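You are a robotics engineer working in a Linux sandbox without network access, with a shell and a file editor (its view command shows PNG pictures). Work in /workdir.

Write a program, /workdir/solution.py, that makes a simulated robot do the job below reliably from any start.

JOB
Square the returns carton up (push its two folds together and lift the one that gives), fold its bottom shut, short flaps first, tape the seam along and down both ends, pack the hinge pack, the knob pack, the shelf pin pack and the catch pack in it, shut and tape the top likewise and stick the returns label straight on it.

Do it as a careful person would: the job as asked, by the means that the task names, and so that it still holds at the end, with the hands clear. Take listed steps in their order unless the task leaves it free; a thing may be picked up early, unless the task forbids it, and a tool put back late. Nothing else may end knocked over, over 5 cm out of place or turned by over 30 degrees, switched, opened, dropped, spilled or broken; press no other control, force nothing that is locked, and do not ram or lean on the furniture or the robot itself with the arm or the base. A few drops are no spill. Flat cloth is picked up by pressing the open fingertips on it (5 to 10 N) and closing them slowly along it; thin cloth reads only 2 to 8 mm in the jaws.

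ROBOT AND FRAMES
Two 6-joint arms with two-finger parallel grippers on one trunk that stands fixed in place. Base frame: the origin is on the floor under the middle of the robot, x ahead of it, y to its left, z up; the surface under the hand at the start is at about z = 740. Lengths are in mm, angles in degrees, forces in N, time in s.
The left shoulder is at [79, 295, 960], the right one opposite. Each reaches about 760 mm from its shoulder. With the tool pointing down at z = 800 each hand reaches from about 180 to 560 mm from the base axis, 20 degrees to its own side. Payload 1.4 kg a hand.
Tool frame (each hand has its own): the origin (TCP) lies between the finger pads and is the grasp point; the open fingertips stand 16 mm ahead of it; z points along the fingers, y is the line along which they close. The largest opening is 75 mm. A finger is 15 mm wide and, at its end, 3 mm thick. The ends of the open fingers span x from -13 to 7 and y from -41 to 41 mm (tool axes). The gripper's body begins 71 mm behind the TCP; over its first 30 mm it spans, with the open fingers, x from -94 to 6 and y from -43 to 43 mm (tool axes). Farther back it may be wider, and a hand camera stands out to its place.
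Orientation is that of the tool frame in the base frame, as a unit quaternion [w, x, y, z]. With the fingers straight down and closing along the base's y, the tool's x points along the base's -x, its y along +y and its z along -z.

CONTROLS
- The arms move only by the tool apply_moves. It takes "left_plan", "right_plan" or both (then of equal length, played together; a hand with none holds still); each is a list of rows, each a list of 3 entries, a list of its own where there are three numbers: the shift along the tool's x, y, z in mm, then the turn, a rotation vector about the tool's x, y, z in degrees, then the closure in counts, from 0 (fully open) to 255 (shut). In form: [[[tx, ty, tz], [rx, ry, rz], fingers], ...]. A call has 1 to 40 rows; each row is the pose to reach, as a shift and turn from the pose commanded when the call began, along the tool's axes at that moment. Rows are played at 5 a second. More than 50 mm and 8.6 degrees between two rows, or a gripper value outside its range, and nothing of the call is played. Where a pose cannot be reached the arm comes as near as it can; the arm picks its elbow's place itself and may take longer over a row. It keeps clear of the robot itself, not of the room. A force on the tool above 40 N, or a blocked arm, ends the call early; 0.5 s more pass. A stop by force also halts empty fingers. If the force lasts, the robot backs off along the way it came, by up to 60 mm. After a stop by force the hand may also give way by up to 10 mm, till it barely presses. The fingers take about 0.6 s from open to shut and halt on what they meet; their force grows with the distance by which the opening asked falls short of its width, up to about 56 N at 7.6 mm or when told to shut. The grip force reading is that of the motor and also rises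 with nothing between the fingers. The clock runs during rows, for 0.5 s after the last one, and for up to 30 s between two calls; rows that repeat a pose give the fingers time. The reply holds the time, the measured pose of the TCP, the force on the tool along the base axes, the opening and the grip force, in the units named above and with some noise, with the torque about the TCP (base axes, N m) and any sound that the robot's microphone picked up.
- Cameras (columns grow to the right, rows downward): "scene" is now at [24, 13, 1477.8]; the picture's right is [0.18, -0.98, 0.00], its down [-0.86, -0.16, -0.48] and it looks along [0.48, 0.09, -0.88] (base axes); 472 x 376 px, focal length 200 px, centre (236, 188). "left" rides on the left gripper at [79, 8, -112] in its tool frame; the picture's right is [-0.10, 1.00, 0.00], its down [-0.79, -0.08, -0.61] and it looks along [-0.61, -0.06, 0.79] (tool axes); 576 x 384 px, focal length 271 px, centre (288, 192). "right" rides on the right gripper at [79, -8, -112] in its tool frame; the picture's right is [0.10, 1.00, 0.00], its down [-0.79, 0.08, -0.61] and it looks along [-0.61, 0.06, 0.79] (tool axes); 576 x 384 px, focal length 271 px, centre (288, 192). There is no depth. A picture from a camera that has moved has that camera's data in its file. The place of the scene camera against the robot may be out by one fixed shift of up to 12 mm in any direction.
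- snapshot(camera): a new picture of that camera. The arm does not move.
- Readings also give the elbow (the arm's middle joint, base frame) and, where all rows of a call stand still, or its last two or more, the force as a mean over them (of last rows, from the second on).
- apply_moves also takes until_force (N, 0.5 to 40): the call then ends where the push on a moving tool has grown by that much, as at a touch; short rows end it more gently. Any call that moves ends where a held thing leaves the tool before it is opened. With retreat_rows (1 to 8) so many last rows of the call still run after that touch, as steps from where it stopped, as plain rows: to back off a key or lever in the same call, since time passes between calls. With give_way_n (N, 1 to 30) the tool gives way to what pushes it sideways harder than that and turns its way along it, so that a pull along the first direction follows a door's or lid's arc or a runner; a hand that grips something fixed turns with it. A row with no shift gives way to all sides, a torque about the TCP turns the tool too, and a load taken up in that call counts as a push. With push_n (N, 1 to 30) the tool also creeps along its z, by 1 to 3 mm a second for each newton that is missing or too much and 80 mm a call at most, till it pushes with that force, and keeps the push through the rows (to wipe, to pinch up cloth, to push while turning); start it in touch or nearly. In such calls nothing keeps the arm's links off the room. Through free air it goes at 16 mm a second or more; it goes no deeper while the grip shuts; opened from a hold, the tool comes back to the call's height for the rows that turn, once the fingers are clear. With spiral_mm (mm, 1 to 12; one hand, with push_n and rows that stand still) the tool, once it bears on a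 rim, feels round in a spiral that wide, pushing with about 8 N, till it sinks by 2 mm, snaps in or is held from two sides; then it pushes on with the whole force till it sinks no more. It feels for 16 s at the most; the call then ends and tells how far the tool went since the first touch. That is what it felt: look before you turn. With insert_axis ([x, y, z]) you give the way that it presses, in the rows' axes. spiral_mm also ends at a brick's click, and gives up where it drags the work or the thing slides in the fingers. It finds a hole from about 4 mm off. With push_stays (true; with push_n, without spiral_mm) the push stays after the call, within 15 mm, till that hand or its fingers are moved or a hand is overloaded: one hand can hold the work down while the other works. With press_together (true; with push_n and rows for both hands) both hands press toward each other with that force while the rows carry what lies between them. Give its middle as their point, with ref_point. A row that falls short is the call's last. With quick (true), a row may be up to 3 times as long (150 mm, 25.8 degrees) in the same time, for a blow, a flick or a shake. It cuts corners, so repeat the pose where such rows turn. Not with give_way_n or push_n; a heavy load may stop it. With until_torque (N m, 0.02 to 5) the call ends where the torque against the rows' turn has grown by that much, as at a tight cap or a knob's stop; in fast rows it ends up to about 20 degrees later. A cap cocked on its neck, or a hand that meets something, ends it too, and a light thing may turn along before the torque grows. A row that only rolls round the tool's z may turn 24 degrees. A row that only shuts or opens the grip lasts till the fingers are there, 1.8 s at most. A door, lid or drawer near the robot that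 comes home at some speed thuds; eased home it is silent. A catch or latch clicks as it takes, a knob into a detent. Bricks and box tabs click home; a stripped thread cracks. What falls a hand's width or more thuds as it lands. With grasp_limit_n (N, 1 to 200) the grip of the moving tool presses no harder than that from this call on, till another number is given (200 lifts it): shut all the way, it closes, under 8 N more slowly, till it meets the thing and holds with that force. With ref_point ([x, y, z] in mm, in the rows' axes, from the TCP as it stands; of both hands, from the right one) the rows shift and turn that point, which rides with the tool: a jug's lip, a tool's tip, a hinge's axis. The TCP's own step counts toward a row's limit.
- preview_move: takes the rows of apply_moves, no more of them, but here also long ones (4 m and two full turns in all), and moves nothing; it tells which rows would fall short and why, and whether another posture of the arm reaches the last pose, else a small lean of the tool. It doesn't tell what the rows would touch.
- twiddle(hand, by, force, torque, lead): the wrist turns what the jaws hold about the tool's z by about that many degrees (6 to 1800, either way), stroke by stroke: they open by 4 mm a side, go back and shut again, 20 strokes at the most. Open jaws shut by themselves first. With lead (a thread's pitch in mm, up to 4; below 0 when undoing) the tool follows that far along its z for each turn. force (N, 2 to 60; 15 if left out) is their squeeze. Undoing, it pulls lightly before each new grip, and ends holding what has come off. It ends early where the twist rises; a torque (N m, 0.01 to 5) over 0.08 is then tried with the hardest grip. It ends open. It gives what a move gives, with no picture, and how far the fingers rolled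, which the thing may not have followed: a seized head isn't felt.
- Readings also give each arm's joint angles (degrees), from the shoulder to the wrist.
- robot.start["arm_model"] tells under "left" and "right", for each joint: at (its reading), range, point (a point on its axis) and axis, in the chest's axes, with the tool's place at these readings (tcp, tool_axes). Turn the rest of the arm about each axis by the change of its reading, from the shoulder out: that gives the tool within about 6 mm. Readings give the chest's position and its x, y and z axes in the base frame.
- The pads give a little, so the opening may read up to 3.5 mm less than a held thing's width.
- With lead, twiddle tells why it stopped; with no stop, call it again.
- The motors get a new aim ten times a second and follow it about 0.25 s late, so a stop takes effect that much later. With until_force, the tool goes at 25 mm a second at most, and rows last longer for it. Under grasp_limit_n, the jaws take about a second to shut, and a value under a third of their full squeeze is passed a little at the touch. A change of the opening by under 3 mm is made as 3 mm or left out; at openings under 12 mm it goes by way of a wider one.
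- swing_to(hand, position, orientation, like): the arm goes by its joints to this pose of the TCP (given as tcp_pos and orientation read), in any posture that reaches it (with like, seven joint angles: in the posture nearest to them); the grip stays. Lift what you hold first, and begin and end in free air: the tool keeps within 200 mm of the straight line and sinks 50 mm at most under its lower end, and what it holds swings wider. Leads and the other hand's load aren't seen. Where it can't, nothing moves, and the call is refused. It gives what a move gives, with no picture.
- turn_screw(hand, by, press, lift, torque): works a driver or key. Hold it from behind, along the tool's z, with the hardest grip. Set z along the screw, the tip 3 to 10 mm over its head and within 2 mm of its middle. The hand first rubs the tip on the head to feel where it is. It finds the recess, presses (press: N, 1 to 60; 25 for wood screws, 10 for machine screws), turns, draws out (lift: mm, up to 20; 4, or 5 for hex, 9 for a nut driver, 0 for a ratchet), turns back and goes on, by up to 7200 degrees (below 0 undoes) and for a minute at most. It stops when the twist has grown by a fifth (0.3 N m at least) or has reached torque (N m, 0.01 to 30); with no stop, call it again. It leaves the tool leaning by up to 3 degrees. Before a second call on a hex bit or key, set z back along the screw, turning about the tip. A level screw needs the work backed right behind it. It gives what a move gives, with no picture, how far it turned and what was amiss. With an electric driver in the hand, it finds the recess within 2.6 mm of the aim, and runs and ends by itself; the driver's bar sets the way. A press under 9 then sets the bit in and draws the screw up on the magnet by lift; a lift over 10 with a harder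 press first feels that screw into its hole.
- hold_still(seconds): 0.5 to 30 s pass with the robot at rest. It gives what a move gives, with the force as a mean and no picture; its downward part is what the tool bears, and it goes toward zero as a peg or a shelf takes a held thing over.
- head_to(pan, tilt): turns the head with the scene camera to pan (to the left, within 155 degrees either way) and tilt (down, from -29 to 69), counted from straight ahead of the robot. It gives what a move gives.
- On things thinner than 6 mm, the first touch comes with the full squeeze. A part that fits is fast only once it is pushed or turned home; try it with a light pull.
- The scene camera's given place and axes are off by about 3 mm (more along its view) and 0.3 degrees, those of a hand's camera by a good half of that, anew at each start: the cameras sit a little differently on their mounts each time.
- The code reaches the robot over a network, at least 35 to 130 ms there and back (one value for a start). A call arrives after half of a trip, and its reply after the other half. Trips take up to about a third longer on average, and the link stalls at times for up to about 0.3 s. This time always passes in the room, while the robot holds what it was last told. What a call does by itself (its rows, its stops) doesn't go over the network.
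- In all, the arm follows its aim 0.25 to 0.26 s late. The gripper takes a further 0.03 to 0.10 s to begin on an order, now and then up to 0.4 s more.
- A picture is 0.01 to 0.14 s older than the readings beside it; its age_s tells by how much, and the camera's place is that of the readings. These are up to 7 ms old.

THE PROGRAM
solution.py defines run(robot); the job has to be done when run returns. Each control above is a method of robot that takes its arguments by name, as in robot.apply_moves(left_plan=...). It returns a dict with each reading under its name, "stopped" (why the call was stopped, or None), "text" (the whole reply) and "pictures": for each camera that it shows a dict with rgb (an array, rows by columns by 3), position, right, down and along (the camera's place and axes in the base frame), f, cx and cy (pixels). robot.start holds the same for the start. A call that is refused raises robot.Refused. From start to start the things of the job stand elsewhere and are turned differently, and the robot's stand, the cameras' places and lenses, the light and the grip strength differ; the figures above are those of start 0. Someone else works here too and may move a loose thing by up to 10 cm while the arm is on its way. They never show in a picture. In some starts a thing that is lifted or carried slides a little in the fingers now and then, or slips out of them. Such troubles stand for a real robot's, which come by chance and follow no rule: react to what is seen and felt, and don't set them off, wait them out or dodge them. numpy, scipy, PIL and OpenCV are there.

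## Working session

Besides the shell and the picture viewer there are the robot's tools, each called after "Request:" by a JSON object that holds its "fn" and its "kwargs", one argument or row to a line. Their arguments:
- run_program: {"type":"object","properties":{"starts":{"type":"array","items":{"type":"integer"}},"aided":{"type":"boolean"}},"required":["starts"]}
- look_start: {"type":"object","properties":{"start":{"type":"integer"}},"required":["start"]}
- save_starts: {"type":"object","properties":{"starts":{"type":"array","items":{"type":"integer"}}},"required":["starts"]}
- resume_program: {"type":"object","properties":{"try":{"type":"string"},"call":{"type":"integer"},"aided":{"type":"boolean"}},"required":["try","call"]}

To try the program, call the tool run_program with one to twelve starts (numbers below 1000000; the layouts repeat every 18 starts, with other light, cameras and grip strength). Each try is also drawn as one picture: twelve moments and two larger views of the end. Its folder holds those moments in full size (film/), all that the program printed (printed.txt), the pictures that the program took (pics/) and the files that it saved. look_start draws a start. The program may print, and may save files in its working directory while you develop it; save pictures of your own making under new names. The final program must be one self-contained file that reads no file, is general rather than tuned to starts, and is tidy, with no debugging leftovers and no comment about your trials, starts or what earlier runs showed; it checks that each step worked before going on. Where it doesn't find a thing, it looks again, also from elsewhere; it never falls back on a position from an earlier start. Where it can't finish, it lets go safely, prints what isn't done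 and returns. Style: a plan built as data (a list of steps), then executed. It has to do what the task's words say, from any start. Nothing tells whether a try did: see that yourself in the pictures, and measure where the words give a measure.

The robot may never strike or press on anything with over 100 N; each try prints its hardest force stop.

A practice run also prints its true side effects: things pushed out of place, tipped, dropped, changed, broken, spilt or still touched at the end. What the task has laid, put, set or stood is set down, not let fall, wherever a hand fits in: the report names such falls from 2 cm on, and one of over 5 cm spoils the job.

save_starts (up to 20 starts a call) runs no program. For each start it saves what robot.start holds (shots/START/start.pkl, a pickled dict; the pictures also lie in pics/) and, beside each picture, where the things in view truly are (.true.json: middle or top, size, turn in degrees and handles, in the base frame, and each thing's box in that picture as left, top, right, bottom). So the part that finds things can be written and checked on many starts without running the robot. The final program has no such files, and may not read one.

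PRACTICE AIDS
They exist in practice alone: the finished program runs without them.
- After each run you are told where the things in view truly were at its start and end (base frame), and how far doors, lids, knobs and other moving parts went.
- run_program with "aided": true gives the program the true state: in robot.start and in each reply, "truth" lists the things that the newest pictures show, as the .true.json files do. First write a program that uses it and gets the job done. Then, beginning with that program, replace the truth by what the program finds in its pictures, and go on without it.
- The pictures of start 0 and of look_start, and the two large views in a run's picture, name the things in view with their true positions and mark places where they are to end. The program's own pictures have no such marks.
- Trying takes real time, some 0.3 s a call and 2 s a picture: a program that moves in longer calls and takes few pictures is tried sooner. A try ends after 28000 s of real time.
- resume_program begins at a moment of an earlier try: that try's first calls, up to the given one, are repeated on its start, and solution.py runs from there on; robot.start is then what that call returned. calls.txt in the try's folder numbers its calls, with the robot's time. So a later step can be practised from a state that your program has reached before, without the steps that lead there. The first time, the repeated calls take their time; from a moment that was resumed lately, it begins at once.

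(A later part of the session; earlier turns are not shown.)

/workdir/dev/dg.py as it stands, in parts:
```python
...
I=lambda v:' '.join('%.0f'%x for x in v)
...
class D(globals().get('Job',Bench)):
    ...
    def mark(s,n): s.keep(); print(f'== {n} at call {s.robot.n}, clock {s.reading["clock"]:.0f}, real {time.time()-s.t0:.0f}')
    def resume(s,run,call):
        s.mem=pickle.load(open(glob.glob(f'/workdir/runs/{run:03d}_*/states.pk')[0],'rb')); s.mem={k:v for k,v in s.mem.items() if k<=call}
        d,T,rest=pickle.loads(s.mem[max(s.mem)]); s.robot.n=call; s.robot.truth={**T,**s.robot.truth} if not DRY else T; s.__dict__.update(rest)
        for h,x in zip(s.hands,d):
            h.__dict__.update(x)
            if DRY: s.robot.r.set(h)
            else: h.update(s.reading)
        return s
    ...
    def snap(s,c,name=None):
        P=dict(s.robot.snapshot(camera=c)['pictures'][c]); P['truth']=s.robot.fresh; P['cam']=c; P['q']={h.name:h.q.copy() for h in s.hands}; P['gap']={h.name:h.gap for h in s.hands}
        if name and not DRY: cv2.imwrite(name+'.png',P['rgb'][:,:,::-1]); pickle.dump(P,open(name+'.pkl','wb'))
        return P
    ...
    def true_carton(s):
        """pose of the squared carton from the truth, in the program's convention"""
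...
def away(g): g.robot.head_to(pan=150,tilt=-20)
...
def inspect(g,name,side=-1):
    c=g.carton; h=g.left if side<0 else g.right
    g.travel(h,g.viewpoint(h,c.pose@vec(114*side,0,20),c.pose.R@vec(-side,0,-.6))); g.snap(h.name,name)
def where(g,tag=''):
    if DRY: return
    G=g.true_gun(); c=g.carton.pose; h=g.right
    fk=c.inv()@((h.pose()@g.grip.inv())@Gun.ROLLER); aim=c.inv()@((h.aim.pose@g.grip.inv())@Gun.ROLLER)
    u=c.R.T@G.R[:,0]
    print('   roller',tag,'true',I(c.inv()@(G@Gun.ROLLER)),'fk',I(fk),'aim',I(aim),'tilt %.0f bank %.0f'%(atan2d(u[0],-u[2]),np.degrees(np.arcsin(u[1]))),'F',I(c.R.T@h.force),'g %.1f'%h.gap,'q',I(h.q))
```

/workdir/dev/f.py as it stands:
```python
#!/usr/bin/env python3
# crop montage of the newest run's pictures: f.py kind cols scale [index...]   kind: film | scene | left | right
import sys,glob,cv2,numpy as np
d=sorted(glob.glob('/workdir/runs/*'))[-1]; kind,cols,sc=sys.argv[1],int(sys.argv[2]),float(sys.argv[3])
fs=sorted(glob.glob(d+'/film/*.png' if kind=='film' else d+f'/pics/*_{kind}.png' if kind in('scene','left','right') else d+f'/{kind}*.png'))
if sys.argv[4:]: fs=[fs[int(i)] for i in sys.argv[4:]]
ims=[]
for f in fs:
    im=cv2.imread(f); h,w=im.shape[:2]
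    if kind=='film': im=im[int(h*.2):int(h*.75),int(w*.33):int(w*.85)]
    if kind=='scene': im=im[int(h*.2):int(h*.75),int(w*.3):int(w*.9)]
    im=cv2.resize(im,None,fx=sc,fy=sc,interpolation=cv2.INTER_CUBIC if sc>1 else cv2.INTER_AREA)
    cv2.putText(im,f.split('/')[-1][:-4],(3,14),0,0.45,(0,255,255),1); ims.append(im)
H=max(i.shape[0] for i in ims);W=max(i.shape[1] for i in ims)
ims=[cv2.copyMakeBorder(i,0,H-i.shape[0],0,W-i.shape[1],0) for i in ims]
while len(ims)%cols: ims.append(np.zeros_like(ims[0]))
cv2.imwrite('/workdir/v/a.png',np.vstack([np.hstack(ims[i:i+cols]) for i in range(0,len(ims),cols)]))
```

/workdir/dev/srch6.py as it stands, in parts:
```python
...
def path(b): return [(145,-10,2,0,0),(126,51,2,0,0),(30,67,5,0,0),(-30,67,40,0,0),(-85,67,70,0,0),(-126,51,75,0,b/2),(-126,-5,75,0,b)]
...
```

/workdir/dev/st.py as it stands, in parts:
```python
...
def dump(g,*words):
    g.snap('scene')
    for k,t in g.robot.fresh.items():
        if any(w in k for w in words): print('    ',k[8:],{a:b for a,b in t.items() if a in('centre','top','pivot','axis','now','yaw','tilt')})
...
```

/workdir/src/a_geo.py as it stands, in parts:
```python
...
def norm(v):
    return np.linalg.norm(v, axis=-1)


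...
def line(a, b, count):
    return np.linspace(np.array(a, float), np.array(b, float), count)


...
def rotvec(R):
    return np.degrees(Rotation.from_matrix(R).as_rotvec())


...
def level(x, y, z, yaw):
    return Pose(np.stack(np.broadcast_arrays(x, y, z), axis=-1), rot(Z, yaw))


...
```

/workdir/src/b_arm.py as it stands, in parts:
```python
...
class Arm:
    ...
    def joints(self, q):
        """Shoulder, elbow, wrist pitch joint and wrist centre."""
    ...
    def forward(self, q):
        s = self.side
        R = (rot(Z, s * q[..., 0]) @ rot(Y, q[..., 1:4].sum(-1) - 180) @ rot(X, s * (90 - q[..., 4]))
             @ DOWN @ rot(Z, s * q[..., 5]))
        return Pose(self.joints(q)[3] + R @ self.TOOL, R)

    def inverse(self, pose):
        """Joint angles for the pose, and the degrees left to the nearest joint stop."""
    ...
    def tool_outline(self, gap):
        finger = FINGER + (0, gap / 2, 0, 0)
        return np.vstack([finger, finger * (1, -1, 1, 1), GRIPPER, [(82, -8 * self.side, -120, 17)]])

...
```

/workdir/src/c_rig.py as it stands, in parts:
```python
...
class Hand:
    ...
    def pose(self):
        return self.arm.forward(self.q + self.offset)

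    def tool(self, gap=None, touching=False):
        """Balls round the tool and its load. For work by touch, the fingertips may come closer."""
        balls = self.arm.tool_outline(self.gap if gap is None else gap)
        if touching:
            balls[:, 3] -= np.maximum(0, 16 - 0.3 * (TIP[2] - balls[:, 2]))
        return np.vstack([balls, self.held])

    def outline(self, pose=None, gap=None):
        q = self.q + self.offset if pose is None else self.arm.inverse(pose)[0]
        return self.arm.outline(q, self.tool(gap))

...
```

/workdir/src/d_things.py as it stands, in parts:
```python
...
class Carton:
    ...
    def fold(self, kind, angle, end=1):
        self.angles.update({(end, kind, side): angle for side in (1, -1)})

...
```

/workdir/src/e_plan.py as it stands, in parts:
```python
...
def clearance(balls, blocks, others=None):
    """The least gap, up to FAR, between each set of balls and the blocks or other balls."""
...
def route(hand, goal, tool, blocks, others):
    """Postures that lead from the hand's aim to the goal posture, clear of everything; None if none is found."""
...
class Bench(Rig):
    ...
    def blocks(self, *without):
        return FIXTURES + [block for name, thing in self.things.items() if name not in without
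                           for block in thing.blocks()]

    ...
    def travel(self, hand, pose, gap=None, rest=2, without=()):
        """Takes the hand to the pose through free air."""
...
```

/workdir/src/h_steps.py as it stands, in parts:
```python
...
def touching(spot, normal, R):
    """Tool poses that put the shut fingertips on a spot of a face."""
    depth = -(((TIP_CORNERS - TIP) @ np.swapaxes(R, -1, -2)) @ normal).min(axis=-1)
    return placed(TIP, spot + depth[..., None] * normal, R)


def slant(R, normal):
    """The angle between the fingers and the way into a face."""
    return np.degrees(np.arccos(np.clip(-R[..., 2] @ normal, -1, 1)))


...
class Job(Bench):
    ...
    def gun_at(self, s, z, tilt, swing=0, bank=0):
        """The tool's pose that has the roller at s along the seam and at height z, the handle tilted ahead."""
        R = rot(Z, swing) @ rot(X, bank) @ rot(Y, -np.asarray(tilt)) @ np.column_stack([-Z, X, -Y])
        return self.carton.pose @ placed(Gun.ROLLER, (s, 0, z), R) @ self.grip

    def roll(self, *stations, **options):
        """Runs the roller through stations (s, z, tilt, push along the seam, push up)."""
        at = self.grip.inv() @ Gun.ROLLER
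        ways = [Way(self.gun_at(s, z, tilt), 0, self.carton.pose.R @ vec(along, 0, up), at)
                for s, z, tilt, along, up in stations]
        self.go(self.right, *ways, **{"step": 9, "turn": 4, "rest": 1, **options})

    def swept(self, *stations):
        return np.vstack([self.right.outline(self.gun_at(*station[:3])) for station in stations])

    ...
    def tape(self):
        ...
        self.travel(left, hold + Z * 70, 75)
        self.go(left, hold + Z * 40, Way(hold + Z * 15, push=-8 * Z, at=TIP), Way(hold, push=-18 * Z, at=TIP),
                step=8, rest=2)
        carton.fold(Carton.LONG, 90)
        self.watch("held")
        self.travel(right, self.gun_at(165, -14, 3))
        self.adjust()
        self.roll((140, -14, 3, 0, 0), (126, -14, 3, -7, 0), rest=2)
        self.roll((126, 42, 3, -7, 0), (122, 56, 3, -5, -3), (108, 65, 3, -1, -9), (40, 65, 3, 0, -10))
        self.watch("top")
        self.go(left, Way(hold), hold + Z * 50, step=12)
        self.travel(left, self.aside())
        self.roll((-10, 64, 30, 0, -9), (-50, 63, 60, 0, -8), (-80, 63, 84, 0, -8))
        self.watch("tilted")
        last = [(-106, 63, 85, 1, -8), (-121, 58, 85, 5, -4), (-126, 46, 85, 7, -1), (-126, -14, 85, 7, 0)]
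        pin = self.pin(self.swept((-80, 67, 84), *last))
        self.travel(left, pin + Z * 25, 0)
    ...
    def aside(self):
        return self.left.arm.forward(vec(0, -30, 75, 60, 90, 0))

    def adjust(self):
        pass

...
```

Request:
{"fn": "run_program", "kwargs": {
  "starts": [5],
  "aided": true
}}

```text
start 5: the program crashed; ended at 0 s after 1 calls; force stops 0; side effects: none; picture: runs/066_start5/film.png
truly, at the start (base frame, mm): returns carton middle [393.0, -97.0, 742.0], turned -90.0 degrees; hinge pack middle [292.0, 218.0, 760.0], turned 31.0 degrees; returns carton inside top [346.0, -97.0, 823.0], turned -90.0 degrees; knob pack middle [344.0, 339.0, 759.0], turned 170.0 degrees; shelf pin pack middle [500.0, 291.0, 755.0], turned 85.0 degrees; catch pack middle [422.0, 123.0, 757.0], turned 173.0 degrees; returns label middle [558.0, 144.0, 815.0], turned -94.0 degrees; returns carton left bottom flap middle [304.0, -67.0, 748.0], turned to 0.0 degrees (shut 90.0, open 0.0); returns carton front bottom flap middle [300.0, -97.0, 742.0], turned to 0.0 degrees (shut 90.0, open 0.0); returns carton left wall middle [394.0, -67.0, 748.0], turned to 2.0 degrees (shut 90.0, open 0.0); returns carton back bottom flap middle [299.0, -257.0, 751.0], turned to 0.0 degrees (shut 90.0, open 0.0); returns carton back wall middle [393.0, -257.0, 751.0], turned to 178.0 degrees (shut 90.0, open 0.0); returns carton left top flap middle [483.0, -67.0, 748.0], turned to 0.0 degrees (shut 90.0, open 0.0); returns carton front top flap middle [487.0, -97.0, 742.0], turned to 0.0 degrees (shut 90.0, open 0.0); returns carton back top flap middle [487.0, -257.0, 751.0], turned to 0.0 degrees (shut 90.0, open 0.0); label feeder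 middle [583.0, 142.0, 777.0], turned -94.0 degrees
truly, at the end (base frame, mm): returns carton middle [393.0, -97.0, 742.0], turned -90.0 degrees; hinge pack middle [292.0, 218.0, 760.0], turned 31.0 degrees; returns carton inside top [346.0, -97.0, 823.0], turned -90.0 degrees; knob pack middle [344.0, 339.0, 759.0], turned 170.0 degrees; shelf pin pack middle [500.0, 291.0, 755.0], turned 85.0 degrees; catch pack middle [422.0, 123.0, 757.0], turned 173.0 degrees; returns label middle [558.0, 144.0, 815.0], turned -94.0 degrees; returns carton left bottom flap middle [304.0, -67.0, 748.0], turned to 0.0 degrees (shut 90.0, open 0.0); returns carton front bottom flap middle [300.0, -97.0, 742.0], turned to 0.0 degrees (shut 90.0, open 0.0); returns carton left wall middle [394.0, -67.0, 748.0], turned to 2.0 degrees (shut 90.0, open 0.0); returns carton back bottom flap middle [299.0, -257.0, 751.0], turned to 0.0 degrees (shut 90.0, open 0.0); returns carton back wall middle [393.0, -257.0, 751.0], turned to 178.0 degrees (shut 90.0, open 0.0); returns carton left top flap middle [483.0, -67.0, 748.0], turned to 0.0 degrees (shut 90.0, open 0.0); returns carton front top flap middle [487.0, -97.0, 742.0], turned to 0.0 degrees (shut 90.0, open 0.0); returns carton back top flap middle [487.0, -257.0, 751.0], turned to 0.0 degrees (shut 90.0, open 0.0); label feeder middle [583.0, 142.0, 777.0], turned -94.0 degrees
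truly, parts that move: returns carton left bottom flap turns from 90 (shut) to 0 (open) degrees: 0 at the start, 0 to 0 on the way, 0 at the end; returns carton front bottom flap turns from 90 (shut) to 0 (open) degrees: 0 at the start, 0 to 0 on the way, 0 at the end; returns carton left wall turns from 90 (shut) to 0 (open) degrees: 2 at the start, 2 to 2 on the way, 2 at the end; returns carton back bottom flap turns from 90 (shut) to 0 (open) degrees: 0 at the start, 0 to 0 on the way, 0 at the end; returns carton back wall turns from 90 (shut) to 0 (open) degrees: 178 at the start, 178 to 178 on the way, 178 at the end; returns carton left top flap turns from 90 (shut) to 0 (open) degrees: 0 at the start, 0 to 0 on the way, 0 at the end; returns carton front top flap turns from 90 (shut) to 0 (open) degrees: 0 at the start, 0 to 0 on the way, 0 at the end; returns carton back top flap turns from 90 (shut) to 0 (open) degrees: 0 at the start, 0 to 0 on the way, 0 at the end
Traceback (most recent call last):
  File "solution.py", line 5, in run
    where(g)
    ~~~~~^^^
  File "/workdir/dev/dg.py", line 136, in where
    G=g.true_gun(); c=g.carton.pose; h=g.right
  File "/workdir/dev/dg.py", line 122, in _true_gun
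    s.snap('right'); t=s.robot.fresh['red tape gun']; c=vec(*t['centre']); d=vec(*t['handles'][0])-c
                       ~~~~~~~~~~~~~^^^^^^^^^^^^^^^^
KeyError: 'red tape gun'
```

Request:
{"fn": "resume_program", "kwargs": {
  "try": "065_start5",
  "call": 153,
  "aided": true
}}

```text
start 5: the program ran to its end; ended at 303 s after 18 calls; force stops 0; side effects: returns back bottom is still touched; returns front bottom is still touched; rc gun is still touched; picture: runs/067_start5/film.png
truly, at the start (base frame, mm): returns carton middle [393.0, -97.0, 742.0], turned -90.0 degrees; hinge pack middle [292.0, 218.0, 760.0], turned 31.0 degrees; returns carton inside top [346.0, -97.0, 823.0], turned -90.0 degrees; knob pack middle [344.0, 339.0, 759.0], turned 170.0 degrees; shelf pin pack middle [500.0, 291.0, 755.0], turned 85.0 degrees; catch pack middle [422.0, 123.0, 757.0], turned 173.0 degrees; returns label middle [558.0, 144.0, 815.0], turned -94.0 degrees; returns carton left bottom flap middle [304.0, -67.0, 748.0], turned to 0.0 degrees (shut 90.0, open 0.0); returns carton front bottom flap middle [300.0, -97.0, 742.0], turned to 0.0 degrees (shut 90.0, open 0.0); returns carton left wall middle [394.0, -67.0, 748.0], turned to 2.0 degrees (shut 90.0, open 0.0); returns carton back bottom flap middle [299.0, -257.0, 751.0], turned to 0.0 degrees (shut 90.0, open 0.0); returns carton back wall middle [393.0, -257.0, 751.0], turned to 178.0 degrees (shut 90.0, open 0.0); returns carton left top flap middle [483.0, -67.0, 748.0], turned to 0.0 degrees (shut 90.0, open 0.0); returns carton front top flap middle [487.0, -97.0, 742.0], turned to 0.0 degrees (shut 90.0, open 0.0); returns carton back top flap middle [487.0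, -257.0, 751.0], turned to 0.0 degrees (shut 90.0, open 0.0); label feeder middle [583.0, 142.0, 777.0], turned -94.0 degrees
truly, at the end (base frame, mm): returns carton inside top [400.0, -124.0, 921.0], turned -85.0 degrees; red tape gun middle [388.0, -252.0, 1053.0], turned -112.0 degrees; returns carton back bottom flap middle [441.0, -121.0, 927.0], turned to 90.3 degrees (shut 90.0, open 0.0); returns carton back wall middle [482.0, -118.0, 874.0], turned to 90.3 degrees (shut 90.0, open 0.0); returns carton back top flap middle [480.0, -118.0, 780.0], turned to 3.1 degrees (shut 90.0, open 0.0); carton leaflet middle [745.0, -219.0, 873.0], turned -85.0 degrees
truly, parts that move: returns carton left bottom flap turns from 90 (shut) to 0 (open) degrees: 0 at the start, 0 to 143 on the way, 90 at the end; returns carton front bottom flap turns from 90 (shut) to 0 (open) degrees: 0 at the start, -1.4 to 90.3 on the way, 89 at the end; returns carton left wall turns from 90 (shut) to 0 (open) degrees: 2 at the start, 2 to 89.7 on the way, 89.7 at the end; returns carton back bottom flap turns from 90 (shut) to 0 (open) degrees: 0 at the start, -21.6 to 90.3 on the way, 90.3 at the end; returns carton back wall turns from 90 (shut) to 0 (open) degrees: 178 at the start, 90.3 to 178 on the way, 90.3 at the end; returns carton left top flap turns from 90 (shut) to 0 (open) degrees: 0 at the start, 0 to 0 on the way, 0 at the end; returns carton front top flap turns from 90 (shut) to 0 (open) degrees: 0 at the start, 0 to 0 on the way, 0 at the end; returns carton back top flap turns from 90 (shut) to 0 (open) degrees: 0 at the start, -0.2 to 3.1 on the way, 3.1 at the end
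```

```bash
cd /workdir; ./lg
```

```text
/workdir/runs/067_start5
   roller  true 123 -1 -12 fk 118 -0 -12 aim 126 0 -14 tilt 3 bank -0 F 7 -0 -4 g 21.9 q 5 -31 147 -18 89 -2
   roller (126, 0, 3, -7, 0) true 125 -0 0 fk 117 1 1 aim 126 0 -0 tilt 4 bank -0 F 6 0 -7 g 21.9 q 5 -31 144 -16 89 -2
    TEXT 157 ['heard: rip'] 
   roller (126, 14, 3, -7, 0) true 125 -0 13 fk 117 2 14 aim 126 0 14 tilt 4 bank -0 F 3 1 -8 g 21.9 q 5 -32 141 -12 89 -2
    TEXT 159 ['heard: rip'] 
   roller (126, 28, 3, -7, 0) true 125 -0 27 fk 117 1 27 aim 126 0 28 tilt 4 bank -0 F 4 1 -8 g 21.9 q 5 -32 138 -9 89 -2
    TEXT 161 ['heard: rip'] 
   roller (126, 42, 3, -7, 0) true 125 -1 40 fk 117 0 41 aim 126 0 42 tilt 4 bank -0 F 4 -0 -7 g 21.9 q 5 -32 135 -6 89 -2
   roller (122, 56, 3, -5, -3) true 123 -9 50 fk 118 -7 50 aim 122 0 56 tilt 4 bank -2 F 4 -2 -7 g 21.9 q 6 -32 132 -1 90 -2
   roller (108, 65, 3, -1, -9) true 124 -30 37 fk 119 -29 37 aim 108 0 65 tilt 6 bank -6 F 4 -1 -7 g 21.9 q 9 -31 130 5 94 -4
   roller (80, 65, 3, 0, -10) true 126 -38 34 fk 118 -36 33 aim 80 0 65 tilt 12 bank -8 F 5 -1 -7 g 21.9 q 17 -30 130 6 103 -7
   roller (40, 65, 3, 0, -10) true 124 -44 31 fk 113 -43 30 aim 40 0 65 tilt 19 bank -9 F 8 -1 -8 g 21.9 q 26 -27 129 6 115 -10
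```

```bash
cd /workdir; python3 - <<'EOF'
import re
s=open('src/h_steps.py').read()
s=s.replace("self.roll((126, 42, 3, -7, 0), (122, 56, 3, -5, -3), (108, 65, 3, -1, -9), (40, 65, 3, 0, -10))",
"self.roll((126, 50, 3, -7, 0), (122, 65, 3, -6, 0), (110, 66, 3, -2, -1), (98, 66, 3, 0, -8), (40, 66, 3, 0, -9))")
open('src/h_steps.py','w').write(s)
EOF
cat > solution.py <<'EOF'
import sys; sys.path.insert(0,'/workdir/dev')
from dg import *
def run(robot):
    g=D(robot,5).resume(65,148); L,R=g.hands; c=g.carton
    w=D.watch
    def watch(s,tag): w(s,tag); where(s)
    D.watch=watch
    left,right,self=L,R,g
    hold=L.aim.pose
    self.travel(right, self.gun_at(165, -14, 3))
    self.adjust()
    self.roll((140, -14, 3, 0, 0), (126, -14, 3, -7, 0), rest=2)
    self.roll((126, 50, 3, -7, 0), (122, 65, 3, -6, 0), (110, 66, 3, -2, -1), (98, 66, 3, 0, -8), (40, 66, 3, 0, -9))
    self.watch("top")
    self.go(left, Way(hold), hold + Z * 50, step=12)
    self.travel(left, self.aside())
    self.roll((-10, 64, 30, 0, -9), (-50, 63, 60, 0, -8), (-80, 63, 84, 0, -8))
    self.watch("tilted"); g.mark('tilted')
    last = [(-106, 63, 85, 1, -8), (-121, 58, 85, 5, -4), (-126, 46, 85, 7, -1), (-126, -14, 85, 7, 0)]
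    pin = self.pin(self.swept((-80, 67, 84), *last))
    self.travel(left, pin + Z * 25, 0)
    self.go(left, pin, Way(pin, push=-16 * Z, at=TIP), step=8, rest=1)
    self.watch("pinned"); g.mark('pinned')
    for st in last:
        self.roll(st, rest=1); where(g,st)
    self.watch("down"); g.mark('down')
    self.roll((-130, -14, 85, 0, 0))
    self.go(left, Way(pin), pin + Z * 25, step=12)
    self.travel(left, self.aside())
    self.roll((-140, -14, 55, 0, 0), (-175, 10, 40, 0, 0), (-175, 100, 30, 0, 0), step=15, turn=6)
    self.watch("cut"); g.mark('cut')
    c.pose=g.true_carton(); g.travel(R,g.gun_at(200,120,0)); inspect(g,'l0'); g.snap('scene','s0'); g.mark('seen'); away(g)
EOF
./dr
```

```text
   grip fix 0 -0 -0 0 0 0
== tilted at call 156, clock 31, real 0
  plan l hold the carton: cost 11 room 29 clear 10Traceback (most recent call last):
  File "/workdir/./dr", line 24, in <module>
    os.chdir(tempfile.mkdtemp()); solution.run(Dry(int(sys.argv[1]) if len(sys.argv)>1 else 5))
                                  ~~~~~~~~~~~~^^^^^^^^^^^^^^^^^^^^^^^^^^^^^^^^^^^^^^^^^^^^^^^^^
  File "/workdir/solution.py", line 21, in run
    self.travel(left, pin + Z * 25, 0)
    ~~~~~~~~~~~^^^^^^^^^^^^^^^^^^^^^^^
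  File "/workdir/src/e_plan.py", line 156, in travel
    raise Failure(f"no free way for the {hand.name} hand")
a_geo.Failure: no free way for the left hand
```

```bash
cd /workdir; cat > /tmp/t1.py <<'EOF'
import os,sys,pickle,tempfile,runpy
os.environ['DRY']='1'; sys.path[:0]=['/workdir/dev','/workdir']
ns=runpy.run_path('/workdir/dr',run_name='x'); Dry=ns['Dry']
from dg import *
g=D(Dry(5),5).resume(65,148); L,R=g.hands; c=g.carton; self=g
c.fold(1,90)
self.travel(R, self.gun_at(165, -14, 3)); 
self.go(L, L.aim.pose + Z * 50, step=12); self.travel(L,self.aside()); print('aside',L.pose().p)
self.roll((-80,63,84,0,-8)); print(R.q, R.pose().p, np.array(R.arm.joints(R.q)))
last = [(-106, 63, 85, 1, -8), (-121, 58, 85, 5, -4), (-126, 46, 85, 7, -1), (-126, -14, 85, 7, 0)]
pin = self.pin(self.swept((-80, 67, 84), *last))
q=L.arm.inverse(pin+Z*25)[0]; print(q,pin.p,pin.R[:,2],np.array(L.arm.joints(q)))
for nm,o in (('now',R.outline()),('sw',self.swept((-80, 67, 84), *last))):
  for t in (True,False): print(nm,t,clearance(L.arm.outline(q,L.tool(0,t)),[],o),clearance(L.arm.outline(q,L.tool(0,t)),g.blocks()))
print(clearance(L.arm.outline(q,L.tool(75)),[],R.outline()))
EOF
python3 /tmp/t1.py
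```

```text
aside [ 299.2  300.  1299.5]
[ 71.7  51.1  83.1 -43.2 161.6 -74.8] [388.4 144.2 987.4] [[  66.3 -281.1  959.6]
 [ 130.9  -85.9 1125.4]
 [ 199.4  120.7  997.8]
 [ 222.6  190.9  996.5]]
  plan l hold the carton: cost 1 room 31 clear 16
[ 60.5  37.9  59.8  62.5  93.3 -86.9] [ 358.5 -118.3  945.3] [ 0.2 -0.3 -0.9] [[  69.8  282.7  959.6]
 [ 149.9  141.5 1167.9]
 [ 273.6  -76.8 1194.7]
 [ 285.9  -98.5 1125. ]]
now True 24.693857052344043 40.0
now False 24.693857052344043 25.00000000000034
sw True 21.61416812076685 40.0
sw False 21.61416812076685 25.00000000000034
24.693857052344043
```

```bash
cd /workdir; cat >> /tmp/t1.py <<'EOF'
print('----')
Rs = ATTITUDES[slant(ATTITUDES, Z) < 52]
for cy,cx,yaw in ((-125,398,-86),(-160,400,-86),(-160,420,-86),(-125,430,-86)):
  c.pose=level(cx,cy,874,yaw); print('carton',cx,cy,yaw,'right room',[round(float(R.arm.inverse(g.gun_at(*s))[1])) for s in [(165,-14,3),(126,-14,3),(110,66,3),(40,66,3),(-80,66,84),(-126,46,85),(-126,-14,85),(-140,-14,55),(-175,10,40)]])
  sw=self.swept((-80, 67, 84), *last); links=np.vstack([g.right.outline(g.gun_at(*s[:3]))[-14:] for s in [(-80,67,84)]+last])
  for y in (-50,0,50):
    row=[]
    for x in (-80,-40,0,40):
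        P=c.pose@touching(vec(x,y,55),Z,Rs); q,room=L.arm.inverse(P); ok=room>10
        if not ok.any(): row.append('   -   '); continue
        b=L.arm.outline(q[ok],L.tool(0,True)); cl=np.minimum(clearance(b,[],sw),clearance(b[:,-60:],g.blocks('carton')))
        d=np.array([ (norm(bb[:,None,:3]-links[None,:,:3])-bb[:,None,3]-links[None,:,3]).min() for bb in b])
        k=np.minimum(cl*2,d).argmax(); row.append('%3.0f/%3.0f s%2.0f'%(cl[k],d[k],slant(Rs[ok][k],Z)))
    print(y,row)
EOF
python3 /tmp/t1.py | sed -n '/----/,$p'
```

```text
----
carton 398 -125 -86 right room [24, 23, 41, 43, 15, 13, 13, 16, 17]
-50 [' 19/ 32 s30', ' 24/ 36 s20', ' 28/ 35 s40', ' 21/ 32 s50']
0 ['  9/ 20 s30', ' 12/ 32 s50', ' 18/ 30 s50', ' 14/ 25 s50']
50 ['  3/  6 s50', ' 10/ 13 s50', '  9/ 16 s40', ' 12/ 15 s50']
carton 400 -160 -86 right room [25, 24, 41, 42, 16, 14, 14, 17, 19]
-50 [' 16/ 40 s30', ' 24/ 32 s40', ' 17/ 34 s50', ' 21/ 27 s50']
0 ['  8/ 20 s50', ' 12/ 24 s50', ' 14/ 26 s50', ' 14/ 18 s50']
50 ['  2/ 17 s50', '  4/ 16 s50', '  9/ 10 s40', ' 10/ 10 s50']
carton 420 -160 -86 right room [28, 26, 43, 44, 18, 16, 16, 19, 21]
-50 [' 16/ 45 s30', ' 24/ 36 s40', ' 28/ 37 s40', ' 33/ 33 s50']
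0 ['  8/ 18 s30', ' 12/ 24 s50', ' 15/ 31 s50', ' 14/ 27 s50']
50 ['  2/ 27 s50', '  4/ 26 s50', '  9/ 16 s40', ' 12/ 16 s50']
carton 430 -125 -86 right room [28, 28, 45, 47, 18, 16, 16, 19, 21]
-50 [' 21/ 42 s10', ' 24/ 46 s20', ' 28/ 49 s40', ' 36/ 44 s50']
0 ['  9/ 24 s30', ' 13/ 30 s50', ' 18/ 38 s50', ' 25/ 36 s50']
50 ['  5/ 15 s50', ' 10/ 26 s50', ' 14/ 26 s40', ' 18/ 28 s50']
```

```bash
cd /workdir; sed -i '/^print(.----.)/,$d' /tmp/t1.py; cat >> /tmp/t1.py <<'EOF'
tool=L.tool(75); s=L.arm.inverse(L.aim.pose)[0]
Q=line(s,q,20); print(clearance(L.arm.outline(Q,tool),g.blocks(),R.outline()))
print(clearance(L.arm.outline(Q,tool),g.blocks()))
print(route(L,q,tool,g.blocks(),R.outline()))
for via in ([60,0,50,62,90,-40],[60,10,40,62,90,-40],[60,-10,60,62,90,-40],[70,20,40,80,90,-80]):
    print(via,clearance(L.arm.outline(np.vstack([line(s,via,12),line(via,q,8)]),tool),g.blocks(),R.outline()))
EOF
python3 /tmp/t1.py | tail -7
```

```text
[40.  40.  40.  40.  40.  40.  40.  40.  40.  40.  40.  40.  40.  27.1 14.9  6.1  8.  18.9 25.9  7.9]
[40.  40.  40.  40.  40.  40.  40.  40.  40.  40.  40.  40.  40.  40.  40.  40.  40.  40.  32.7  7.9]
[array([ 53.7,  23.7,  64.1,  59.3,  95.6, -76.5]), array([ 60.5,  37.9,  59.8,  62.5,  93.3, -86.9])]
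[60, 0, 50, 62, 90, -40] [40.  40.  40.  40.  40.  40.  40.  40.  40.  40.  40.  40.  40.  40.  40.  40.  40.  40.  33.6  7.9]
[60, 10, 40, 62, 90, -40] [40.  40.  40.  40.  40.  40.  40.  40.  40.  40.  40.  40.  40.  40.  40.  40.  40.  38.3 31.1  7.9]
[60, -10, 60, 62, 90, -40] [40.  40.  40.  40.  40.  40.  40.  40.  40.  40.  40.  40.  40.  40.  40.  40.  34.7 40.  36.2  7.9]
[70, 20, 40, 80, 90, -80] [40.  40.  40.  40.  40.  40.  40.  40.  40.  40.  40.  27.3 27.3  3.7 -8.2  1.5 26.6 37.1 30.9  7.9]
```

```bash
cd /workdir; sed -i 's/self.travel(left, self.aside())/self.travel(left, self.aside(), 0)/' src/h_steps.py solution.py; ./dr
```

```text
   grip fix 0 -0 -0 0 0 0
== tilted at call 156, clock 31, real 0
  plan l hold the carton: cost 11 room 29 clear 10Traceback (most recent call last):
  File "/workdir/./dr", line 24, in <module>
    os.chdir(tempfile.mkdtemp()); solution.run(Dry(int(sys.argv[1]) if len(sys.argv)>1 else 5))
                                  ~~~~~~~~~~~~^^^^^^^^^^^^^^^^^^^^^^^^^^^^^^^^^^^^^^^^^^^^^^^^^
  File "/workdir/solution.py", line 21, in run
    self.travel(left, pin + Z * 25, 0)
    ~~~~~~~~~~~^^^^^^^^^^^^^^^^^^^^^^^
  File "/workdir/src/e_plan.py", line 156, in travel
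    raise Failure(f"no free way for the {hand.name} hand")
a_geo.Failure: no free way for the left hand
```

```bash
cd /workdir; sed -i 's/    hold=L.aim.pose/    hold=L.aim.pose; c.fold(1,90)/' solution.py; ./dr
```

```text
   grip fix 0 -0 -0 0 0 0
== tilted at call 156, clock 31, real 0
  plan l hold the carton: cost 1 room 31 clear 16
== pinned at call 158, clock 38, real 2
== down at call 162, clock 45, real 2
== cut at call 166, clock 58, real 2
  plan l look: cost 0 room 41 clear 40
== seen at call 170, clock 67, real 2
```

Request:
{"fn": "resume_program", "kwargs": {
  "try": "065_start5",
  "call": 148,
  "aided": true
}}

```text
start 5: the program crashed; ended at 285 s after 2 calls; force stops 0; side effects: returns back bottom is still touched; returns front bottom is still touched; picture: runs/068_start5/film.png
truly, at the start (base frame, mm): returns carton middle [393.0, -97.0, 742.0], turned -90.0 degrees; hinge pack middle [292.0, 218.0, 760.0], turned 31.0 degrees; returns carton inside top [346.0, -97.0, 823.0], turned -90.0 degrees; knob pack middle [344.0, 339.0, 759.0], turned 170.0 degrees; shelf pin pack middle [500.0, 291.0, 755.0], turned 85.0 degrees; catch pack middle [422.0, 123.0, 757.0], turned 173.0 degrees; returns label middle [558.0, 144.0, 815.0], turned -94.0 degrees; returns carton left bottom flap middle [304.0, -67.0, 748.0], turned to 0.0 degrees (shut 90.0, open 0.0); returns carton front bottom flap middle [300.0, -97.0, 742.0], turned to 0.0 degrees (shut 90.0, open 0.0); returns carton left wall middle [394.0, -67.0, 748.0], turned to 2.0 degrees (shut 90.0, open 0.0); returns carton back bottom flap middle [299.0, -257.0, 751.0], turned to 0.0 degrees (shut 90.0, open 0.0); returns carton back wall middle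 [393.0, -257.0, 751.0], turned to 178.0 degrees (shut 90.0, open 0.0); returns carton left top flap middle [483.0, -67.0, 748.0], turned to 0.0 degrees (shut 90.0, open 0.0); returns carton front top flap middle [487.0, -97.0, 742.0], turned to 0.0 degrees (shut 90.0, open 0.0); returns carton back top flap middle [487.0, -257.0, 751.0], turned to 0.0 degrees (shut 90.0, open 0.0); label feeder middle [583.0, 142.0, 777.0], turned -94.0 degrees
truly, at the end (base frame, mm): returns carton middle [320.0, -131.0, 874.0], turned -85.0 degrees; hinge pack middle [292.0, 218.0, 760.0], turned 31.0 degrees; returns carton inside top [401.0, -124.0, 921.0], turned -85.0 degrees; knob pack middle [344.0, 339.0, 759.0], turned 170.0 degrees; shelf pin pack middle [500.0, 291.0, 755.0], turned 85.0 degrees; catch pack middle [422.0, 123.0, 757.0], turned 173.0 degrees; returns label middle [558.0, 144.0, 815.0], turned -94.0 degrees; returns carton left bottom flap middle [395.0, -54.0, 923.0], turned to 89.7 degrees (shut 90.0, open 0.0); returns carton left wall middle [391.0, -13.0, 874.0], turned to 89.6 degrees (shut 90.0, open 0.0); returns carton front bottom flap middle [360.0, -128.0, 930.0], turned to 86.5 degrees (shut 90.0, open 0.0); returns carton back bottom flap middle [442.0, -121.0, 927.0], turned to 89.5 degrees (shut 90.0, open 0.0); returns carton back wall middle [483.0, -118.0, 874.0], turned to 90.4 degrees (shut 90.0, open 0.0); returns carton left top flap middle [392.0, -14.0, 784.0], turned to 1.3 degrees (shut 90.0, open 0.0); returns carton front top flap middle [319.0, -131.0, 780.0], turned to -1.0 degrees (shut 90.0, open 0.0); returns carton back top flap middle [481.0, -118.0, 780.0], turned to 2.7 degrees (shut 90.0, open 0.0); label feeder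 middle [583.0, 142.0, 777.0], turned -94.0 degrees
truly, parts that move: returns carton left bottom flap turns from 90 (shut) to 0 (open) degrees: 0 at the start, 0 to 143 on the way, 89.7 at the end; returns carton front bottom flap turns from 90 (shut) to 0 (open) degrees: 0 at the start, -1.4 to 90.3 on the way, 86.5 at the end; returns carton left wall turns from 90 (shut) to 0 (open) degrees: 2 at the start, 2 to 89.7 on the way, 89.6 at the end; returns carton back bottom flap turns from 90 (shut) to 0 (open) degrees: 0 at the start, -21.6 to 90.3 on the way, 89.5 at the end; returns carton back wall turns from 90 (shut) to 0 (open) degrees: 178 at the start, 90.3 to 178 on the way, 90.4 at the end; returns carton left top flap turns from 90 (shut) to 0 (open) degrees: 0 at the start, 0 to 1.3 on the way, 1.3 at the end; returns carton front top flap turns from 90 (shut) to 0 (open) degrees: 0 at the start, -1 to 0 on the way, -1 at the end; returns carton back top flap turns from 90 (shut) to 0 (open) degrees: 0 at the start, -0.2 to 2.7 on the way, 2.7 at the end
stopped
```

```bash
cd /workdir; ./lg
```

```text
/workdir/runs/068_start5
[150] r p=417 -315 1072 e=0 0 0|0 0 0 F=1 0 -1 g=0/42 q=-6 -34 151 -24 80 -2
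    TEXT 150 ['heard: thud'] stopped in row 4 (right hand): the held thing left the tool; the commanded pose is now the measured one
```

```bash
cd /workdir; tail -4 runs/068_start5/calls.txt; ls runs/068_start5/film; python3 dev/f.py film 3 1.0 -3 -2 -1
```

```text
147 277.6 s apply_moves
148 277.8 s snapshot
149 282.7 s apply_moves
150 284.5 s apply_moves
00_95s.png
01_117s.png
02_123s.png
03_142s.png
04_149s.png
05_172s.png
06_185s.png
07_208s.png
08_220s.png
09_251s.png
10_265s.png
11_285s.png
```

View /workdir/runs/068_start5/film.png

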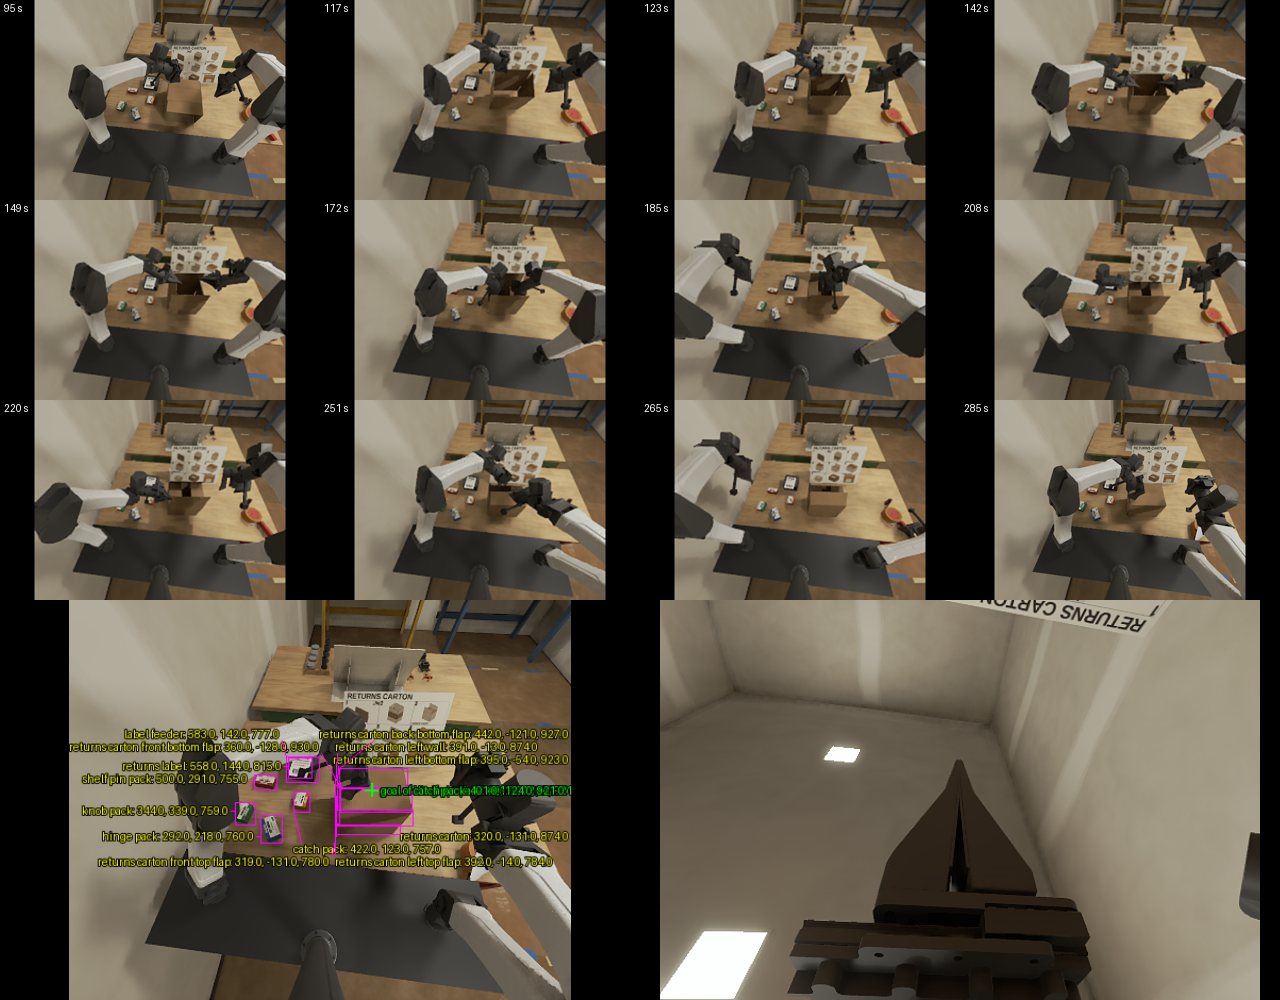

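Request:
{"fn": "resume_program", "kwargs": {
  "try": "065_start5",
  "call": 148,
  "aided": true
}}

```text
start 5: the program crashed; ended at 319 s after 16 calls; force stops 0; side effects: rc gun is still touched; picture: runs/069_start5/film.png
truly, at the start (base frame, mm): returns carton middle [393.0, -97.0, 742.0], turned -90.0 degrees; hinge pack middle [292.0, 218.0, 760.0], turned 31.0 degrees; returns carton inside top [346.0, -97.0, 823.0], turned -90.0 degrees; knob pack middle [344.0, 339.0, 759.0], turned 170.0 degrees; shelf pin pack middle [500.0, 291.0, 755.0], turned 85.0 degrees; catch pack middle [422.0, 123.0, 757.0], turned 173.0 degrees; returns label middle [558.0, 144.0, 815.0], turned -94.0 degrees; returns carton left bottom flap middle [304.0, -67.0, 748.0], turned to 0.0 degrees (shut 90.0, open 0.0); returns carton front bottom flap middle [300.0, -97.0, 742.0], turned to 0.0 degrees (shut 90.0, open 0.0); returns carton left wall middle [394.0, -67.0, 748.0], turned to 2.0 degrees (shut 90.0, open 0.0); returns carton back bottom flap middle [299.0, -257.0, 751.0], turned to 0.0 degrees (shut 90.0, open 0.0); returns carton back wall middle [393.0, -257.0, 751.0], turned to 178.0 degrees (shut 90.0, open 0.0); returns carton left top flap middle [483.0, -67.0, 748.0], turned to 0.0 degrees (shut 90.0, open 0.0); returns carton front top flap middle [487.0, -97.0, 742.0], turned to 0.0 degrees (shut 90.0, open 0.0); returns carton back top flap middle [487.0, -257.0, 751.0], turned to 0.0 degrees (shut 90.0, open 0.0); label feeder middle [583.0, 142.0, 777.0], turned -94.0 degrees
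truly, at the end (base frame, mm): returns carton middle [318.0, -132.0, 874.0], turned -85.0 degrees; returns carton inside top [400.0, -125.0, 921.0], turned -85.0 degrees; knob pack middle [344.0, 339.0, 759.0], turned 170.0 degrees; shelf pin pack middle [500.0, 291.0, 755.0], turned 85.0 degrees; returns label middle [558.0, 144.0, 815.0], turned -94.0 degrees; returns carton front bottom flap middle [359.0, -128.0, 927.0], turned to 90.3 degrees (shut 90.0, open 0.0); returns carton left bottom flap middle [393.0, -54.0, 923.0], turned to 90.0 degrees (shut 90.0, open 0.0); red tape gun middle [381.0, 93.0, 1004.0], turned -85.0 degrees; returns carton back bottom flap middle [441.0, -122.0, 927.0], turned to 90.3 degrees (shut 90.0, open 0.0); returns carton right bottom flap middle [407.0, -196.0, 923.0], turned to 90.0 degrees (shut 90.0, open 0.0); returns carton left wall middle [390.0, -14.0, 874.0], turned to 89.6 degrees (shut 90.0, open 0.0); returns carton back wall middle [481.0, -118.0, 874.0], turned to 90.4 degrees (shut 90.0, open 0.0); returns carton right wall middle [410.0, -236.0, 874.0], turned to 89.6 degrees (shut 90.0, open 0.0); returns carton front top flap middle [318.0, -132.0, 780.0], turned to 0.1 degrees (shut 90.0, open 0.0); label feeder middle [583.0, 142.0, 777.0], turned -94.0 degrees; carton leaflet middle [745.0, -219.0, 873.0], turned -85.0 degrees
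truly, parts that move: returns carton left bottom flap turns from 90 (shut) to 0 (open) degrees: 0 at the start, 0 to 90 on the way, 90 at the end; returns carton front bottom flap turns from 90 (shut) to 0 (open) degrees: 0 at the start, 0 to 90.3 on the way, 90.3 at the end; returns carton left wall turns from 90 (shut) to 0 (open) degrees: 2 at the start, 2 to 89.7 on the way, 89.6 at the end; returns carton back bottom flap turns from 90 (shut) to 0 (open) degrees: 0 at the start, 0 to 90.3 on the way, 90.3 at the end; returns carton back wall turns from 90 (shut) to 0 (open) degrees: 178 at the start, 90.3 to 178 on the way, 90.4 at the end; returns carton left top flap turns from 90 (shut) to 0 (open) degrees: 0 at the start, 0 to 1.3 on the way, 1.3 at the end; returns carton front top flap turns from 90 (shut) to 0 (open) degrees: 0 at the start, -2.6 to 0.1 on the way, 0.1 at the end; returns carton back top flap turns from 90 (shut) to 0 (open) degrees: 0 at the start, 0 to 0 on the way, 0 at the end
stopped
```

```bash
cd /workdir; ./lg
```

```text
/workdir/runs/069_start5
   grip fix 10 -7 11 -0 1 -1
    TEXT 154 ['heard: rip, rip, rip, rip'] 
   ## 155 top mid 402 -124 874 yaw -86 z 0 0 100 dz 0 lw 89.6 F -2 2 16 | -1 -2 3 bb=90 Fb=90 lb=90 rb=90
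   roller  true 52 3 68 fk 50 3 64 aim 40 0 66 tilt 6 bank 1 F 2 -1 3 g 21.9 q 26 -28 128 -3 109 -2
    TEXT 160 ['heard: rip'] 
   ## 161 tilted mid 400 -125 874 yaw -85 z 0 0 100 dz 0 lw 89.6 F 0 1 0 | 0 -0 3 bb=90 Fb=90 lb=90 rb=90
   roller  true -84 -1 64 fk -80 -1 53 aim -80 -0 63 tilt 84 bank -1 F 0 0 3 g 21.9 q 72 52 80 -38 161 -79
== tilted at call 162, clock 311, real 60
[164] l p=356 -115 968 e=-2 3 -0|0 0 0 F=0 1 -0 g=0/40 q=60 38 61 65 94 -83
    TEXT 164 ['left hand out of reach, approached as far as the arm can: row 1 (row 1: the arm would meet the other arm; short by 4.0 mm and 0.0 degrees)'] 
```

```bash
cd /workdir; cat > solution.py <<'EOF'
import sys; sys.path.insert(0,'/workdir/dev')
from dg import *
def run(robot):
    g=D(robot,5).resume(69,162); L,R=g.hands; c=g.carton
    via=L.arm.forward(vec(58,0,50,62,90,-40))
    g.travel(L,via,0)
    rng=np.random.default_rng(1); out=[]
    q0=L.arm.inverse(L.sent)[0]
    while len(out)<260:
        q=vec(rng.uniform(20,75),rng.uniform(5,55),rng.uniform(40,110),rng.uniform(10,80),rng.uniform(50,130),rng.uniform(-100,100))
        cl=clearance(L.arm.outline(q,L.tool(0)),[],R.arm.outline(R.q,R.arm.tool_outline(22)))
        if L.arm.forward(q).p[2]<800 or not 5<cl<39.9 and rng.random()>.1 or cl<5: continue
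        rows=[]
        up=q.copy(); up[1]=0; up[2]=50
        for qq in [*line(q0,up,4)[1:],*line(up,q,6)[1:]]:
            P=L.sent.inv()@L.arm.forward(qq); rows.append([P.p.tolist(),rotvec(P.R).tolist(),255])
        try: t=robot.preview_move(left_plan=rows)['text']
        except robot.Refused as e: t='REF '+str(e)
        out.append((q,t))
    pickle.dump((out,R.q,R.arm.inverse(R.sent)[0]),open('prev.pk','wb'))
    for q,t in out[:8]: print(I(q),t[:400])
    away(g)
EOF
```

```text
(no output)
```

Request:
{"fn": "resume_program", "kwargs": {
  "try": "069_start5",
  "call": 162,
  "aided": true
}}

```text
start 5: the program ran to its end; ended at 357 s after 262 calls; force stops 0; side effects: rc gun is still touched; picture: runs/070_start5/film.png
truly, at the start (base frame, mm): returns carton middle [393.0, -97.0, 742.0], turned -90.0 degrees; hinge pack middle [292.0, 218.0, 760.0], turned 31.0 degrees; returns carton inside top [346.0, -97.0, 823.0], turned -90.0 degrees; knob pack middle [344.0, 339.0, 759.0], turned 170.0 degrees; shelf pin pack middle [500.0, 291.0, 755.0], turned 85.0 degrees; catch pack middle [422.0, 123.0, 757.0], turned 173.0 degrees; returns label middle [558.0, 144.0, 815.0], turned -94.0 degrees; returns carton left bottom flap middle [304.0, -67.0, 748.0], turned to 0.0 degrees (shut 90.0, open 0.0); returns carton front bottom flap middle [300.0, -97.0, 742.0], turned to 0.0 degrees (shut 90.0, open 0.0); returns carton left wall middle [394.0, -67.0, 748.0], turned to 2.0 degrees (shut 90.0, open 0.0); returns carton back bottom flap middle [299.0, -257.0, 751.0], turned to 0.0 degrees (shut 90.0, open 0.0); returns carton back wall middle [393.0, -257.0, 751.0], turned to 178.0 degrees (shut 90.0, open 0.0); returns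 carton left top flap middle [483.0, -67.0, 748.0], turned to 0.0 degrees (shut 90.0, open 0.0); returns carton front top flap middle [487.0, -97.0, 742.0], turned to 0.0 degrees (shut 90.0, open 0.0); returns carton back top flap middle [487.0, -257.0, 751.0], turned to 0.0 degrees (shut 90.0, open 0.0); label feeder middle [583.0, 142.0, 777.0], turned -94.0 degrees
truly, at the end (base frame, mm): returns carton middle [318.0, -132.0, 874.0], turned -85.0 degrees; returns carton inside top [400.0, -125.0, 921.0], turned -85.0 degrees; knob pack middle [344.0, 339.0, 759.0], turned 170.0 degrees; shelf pin pack middle [500.0, 291.0, 755.0], turned 85.0 degrees; returns label middle [558.0, 144.0, 815.0], turned -94.0 degrees; red tape gun middle [380.0, 94.0, 1003.0], turned -84.0 degrees; returns carton left wall middle [390.0, -14.0, 874.0], turned to 89.6 degrees (shut 90.0, open 0.0); returns carton left bottom flap middle [393.0, -54.0, 923.0], turned to 90.0 degrees (shut 90.0, open 0.0); returns carton back bottom flap middle [441.0, -122.0, 927.0], turned to 90.3 degrees (shut 90.0, open 0.0); returns carton front bottom flap middle [359.0, -128.0, 927.0], turned to 90.3 degrees (shut 90.0, open 0.0); label feeder middle [583.0, 142.0, 777.0], turned -94.0 degrees; returns carton back wall middle [481.0, -118.0, 874.0], turned to 90.4 degrees (shut 90.0, open 0.0); returns carton right bottom flap middle [407.0, -196.0, 923.0], turned to 90.0 degrees (shut 90.0, open 0.0); returns carton right wall middle [410.0, -236.0, 874.0], turned to 89.6 degrees (shut 90.0, open 0.0)
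truly, parts that move: returns carton left bottom flap turns from 90 (shut) to 0 (open) degrees: 0 at the start, 0 to 90 on the way, 90 at the end; returns carton front bottom flap turns from 90 (shut) to 0 (open) degrees: 0 at the start, 0 to 90.3 on the way, 90.3 at the end; returns carton left wall turns from 90 (shut) to 0 (open) degrees: 2 at the start, 2 to 89.7 on the way, 89.6 at the end; returns carton back bottom flap turns from 90 (shut) to 0 (open) degrees: 0 at the start, 0 to 90.3 on the way, 90.3 at the end; returns carton back wall turns from 90 (shut) to 0 (open) degrees: 178 at the start, 90.3 to 178 on the way, 90.4 at the end; returns carton left top flap turns from 90 (shut) to 0 (open) degrees: 0 at the start, 0 to 1.3 on the way, 1.3 at the end; returns carton front top flap turns from 90 (shut) to 0 (open) degrees: 0 at the start, -2.6 to 0 on the way, -1.6 at the end; returns carton back top flap turns from 90 (shut) to 0 (open) degrees: 0 at the start, 0 to 0 on the way, 0 at the end
```

```bash
cd /workdir; ./lg 1 420
```

```text
/workdir/runs/070_start5
43 32 42 63 93 -34 every row is in reach
62 16 98 14 116 -67 left hand would fall short: row 8 (row 8: the arm would meet the other arm; short by 97.0 mm and 12.0 degrees; no clear posture reaches the last pose from here; it does with the tool turned by [7.0, 13.0, -1.0] degrees about the base axes)
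41 26 87 42 97 68 every row is in reach
37 21 80 78 112 58 left hand would fall short: row 8 (row 8: the arm would meet the other arm; short by 14.0 mm and 3.0 degrees; no clear posture reaches the last pose from here; it does with the tool turned by [-14.0, 6.0, -2.0] degrees about the base axes)
30 25 56 69 81 95 every row is in reach
54 40 77 32 82 88 every row is in reach
41 30 41 45 128 -43 every row is in reach
61 27 55 73 51 -39 left hand would fall short: row 6, 7, 8 (row 6: the arm would meet the other arm; short by 31.0 mm and 4.0 degrees; no clear posture reaches the last pose from here; it does with the tool turned by [-15.0, 23.0, -11.0] degrees about the base axes)
```

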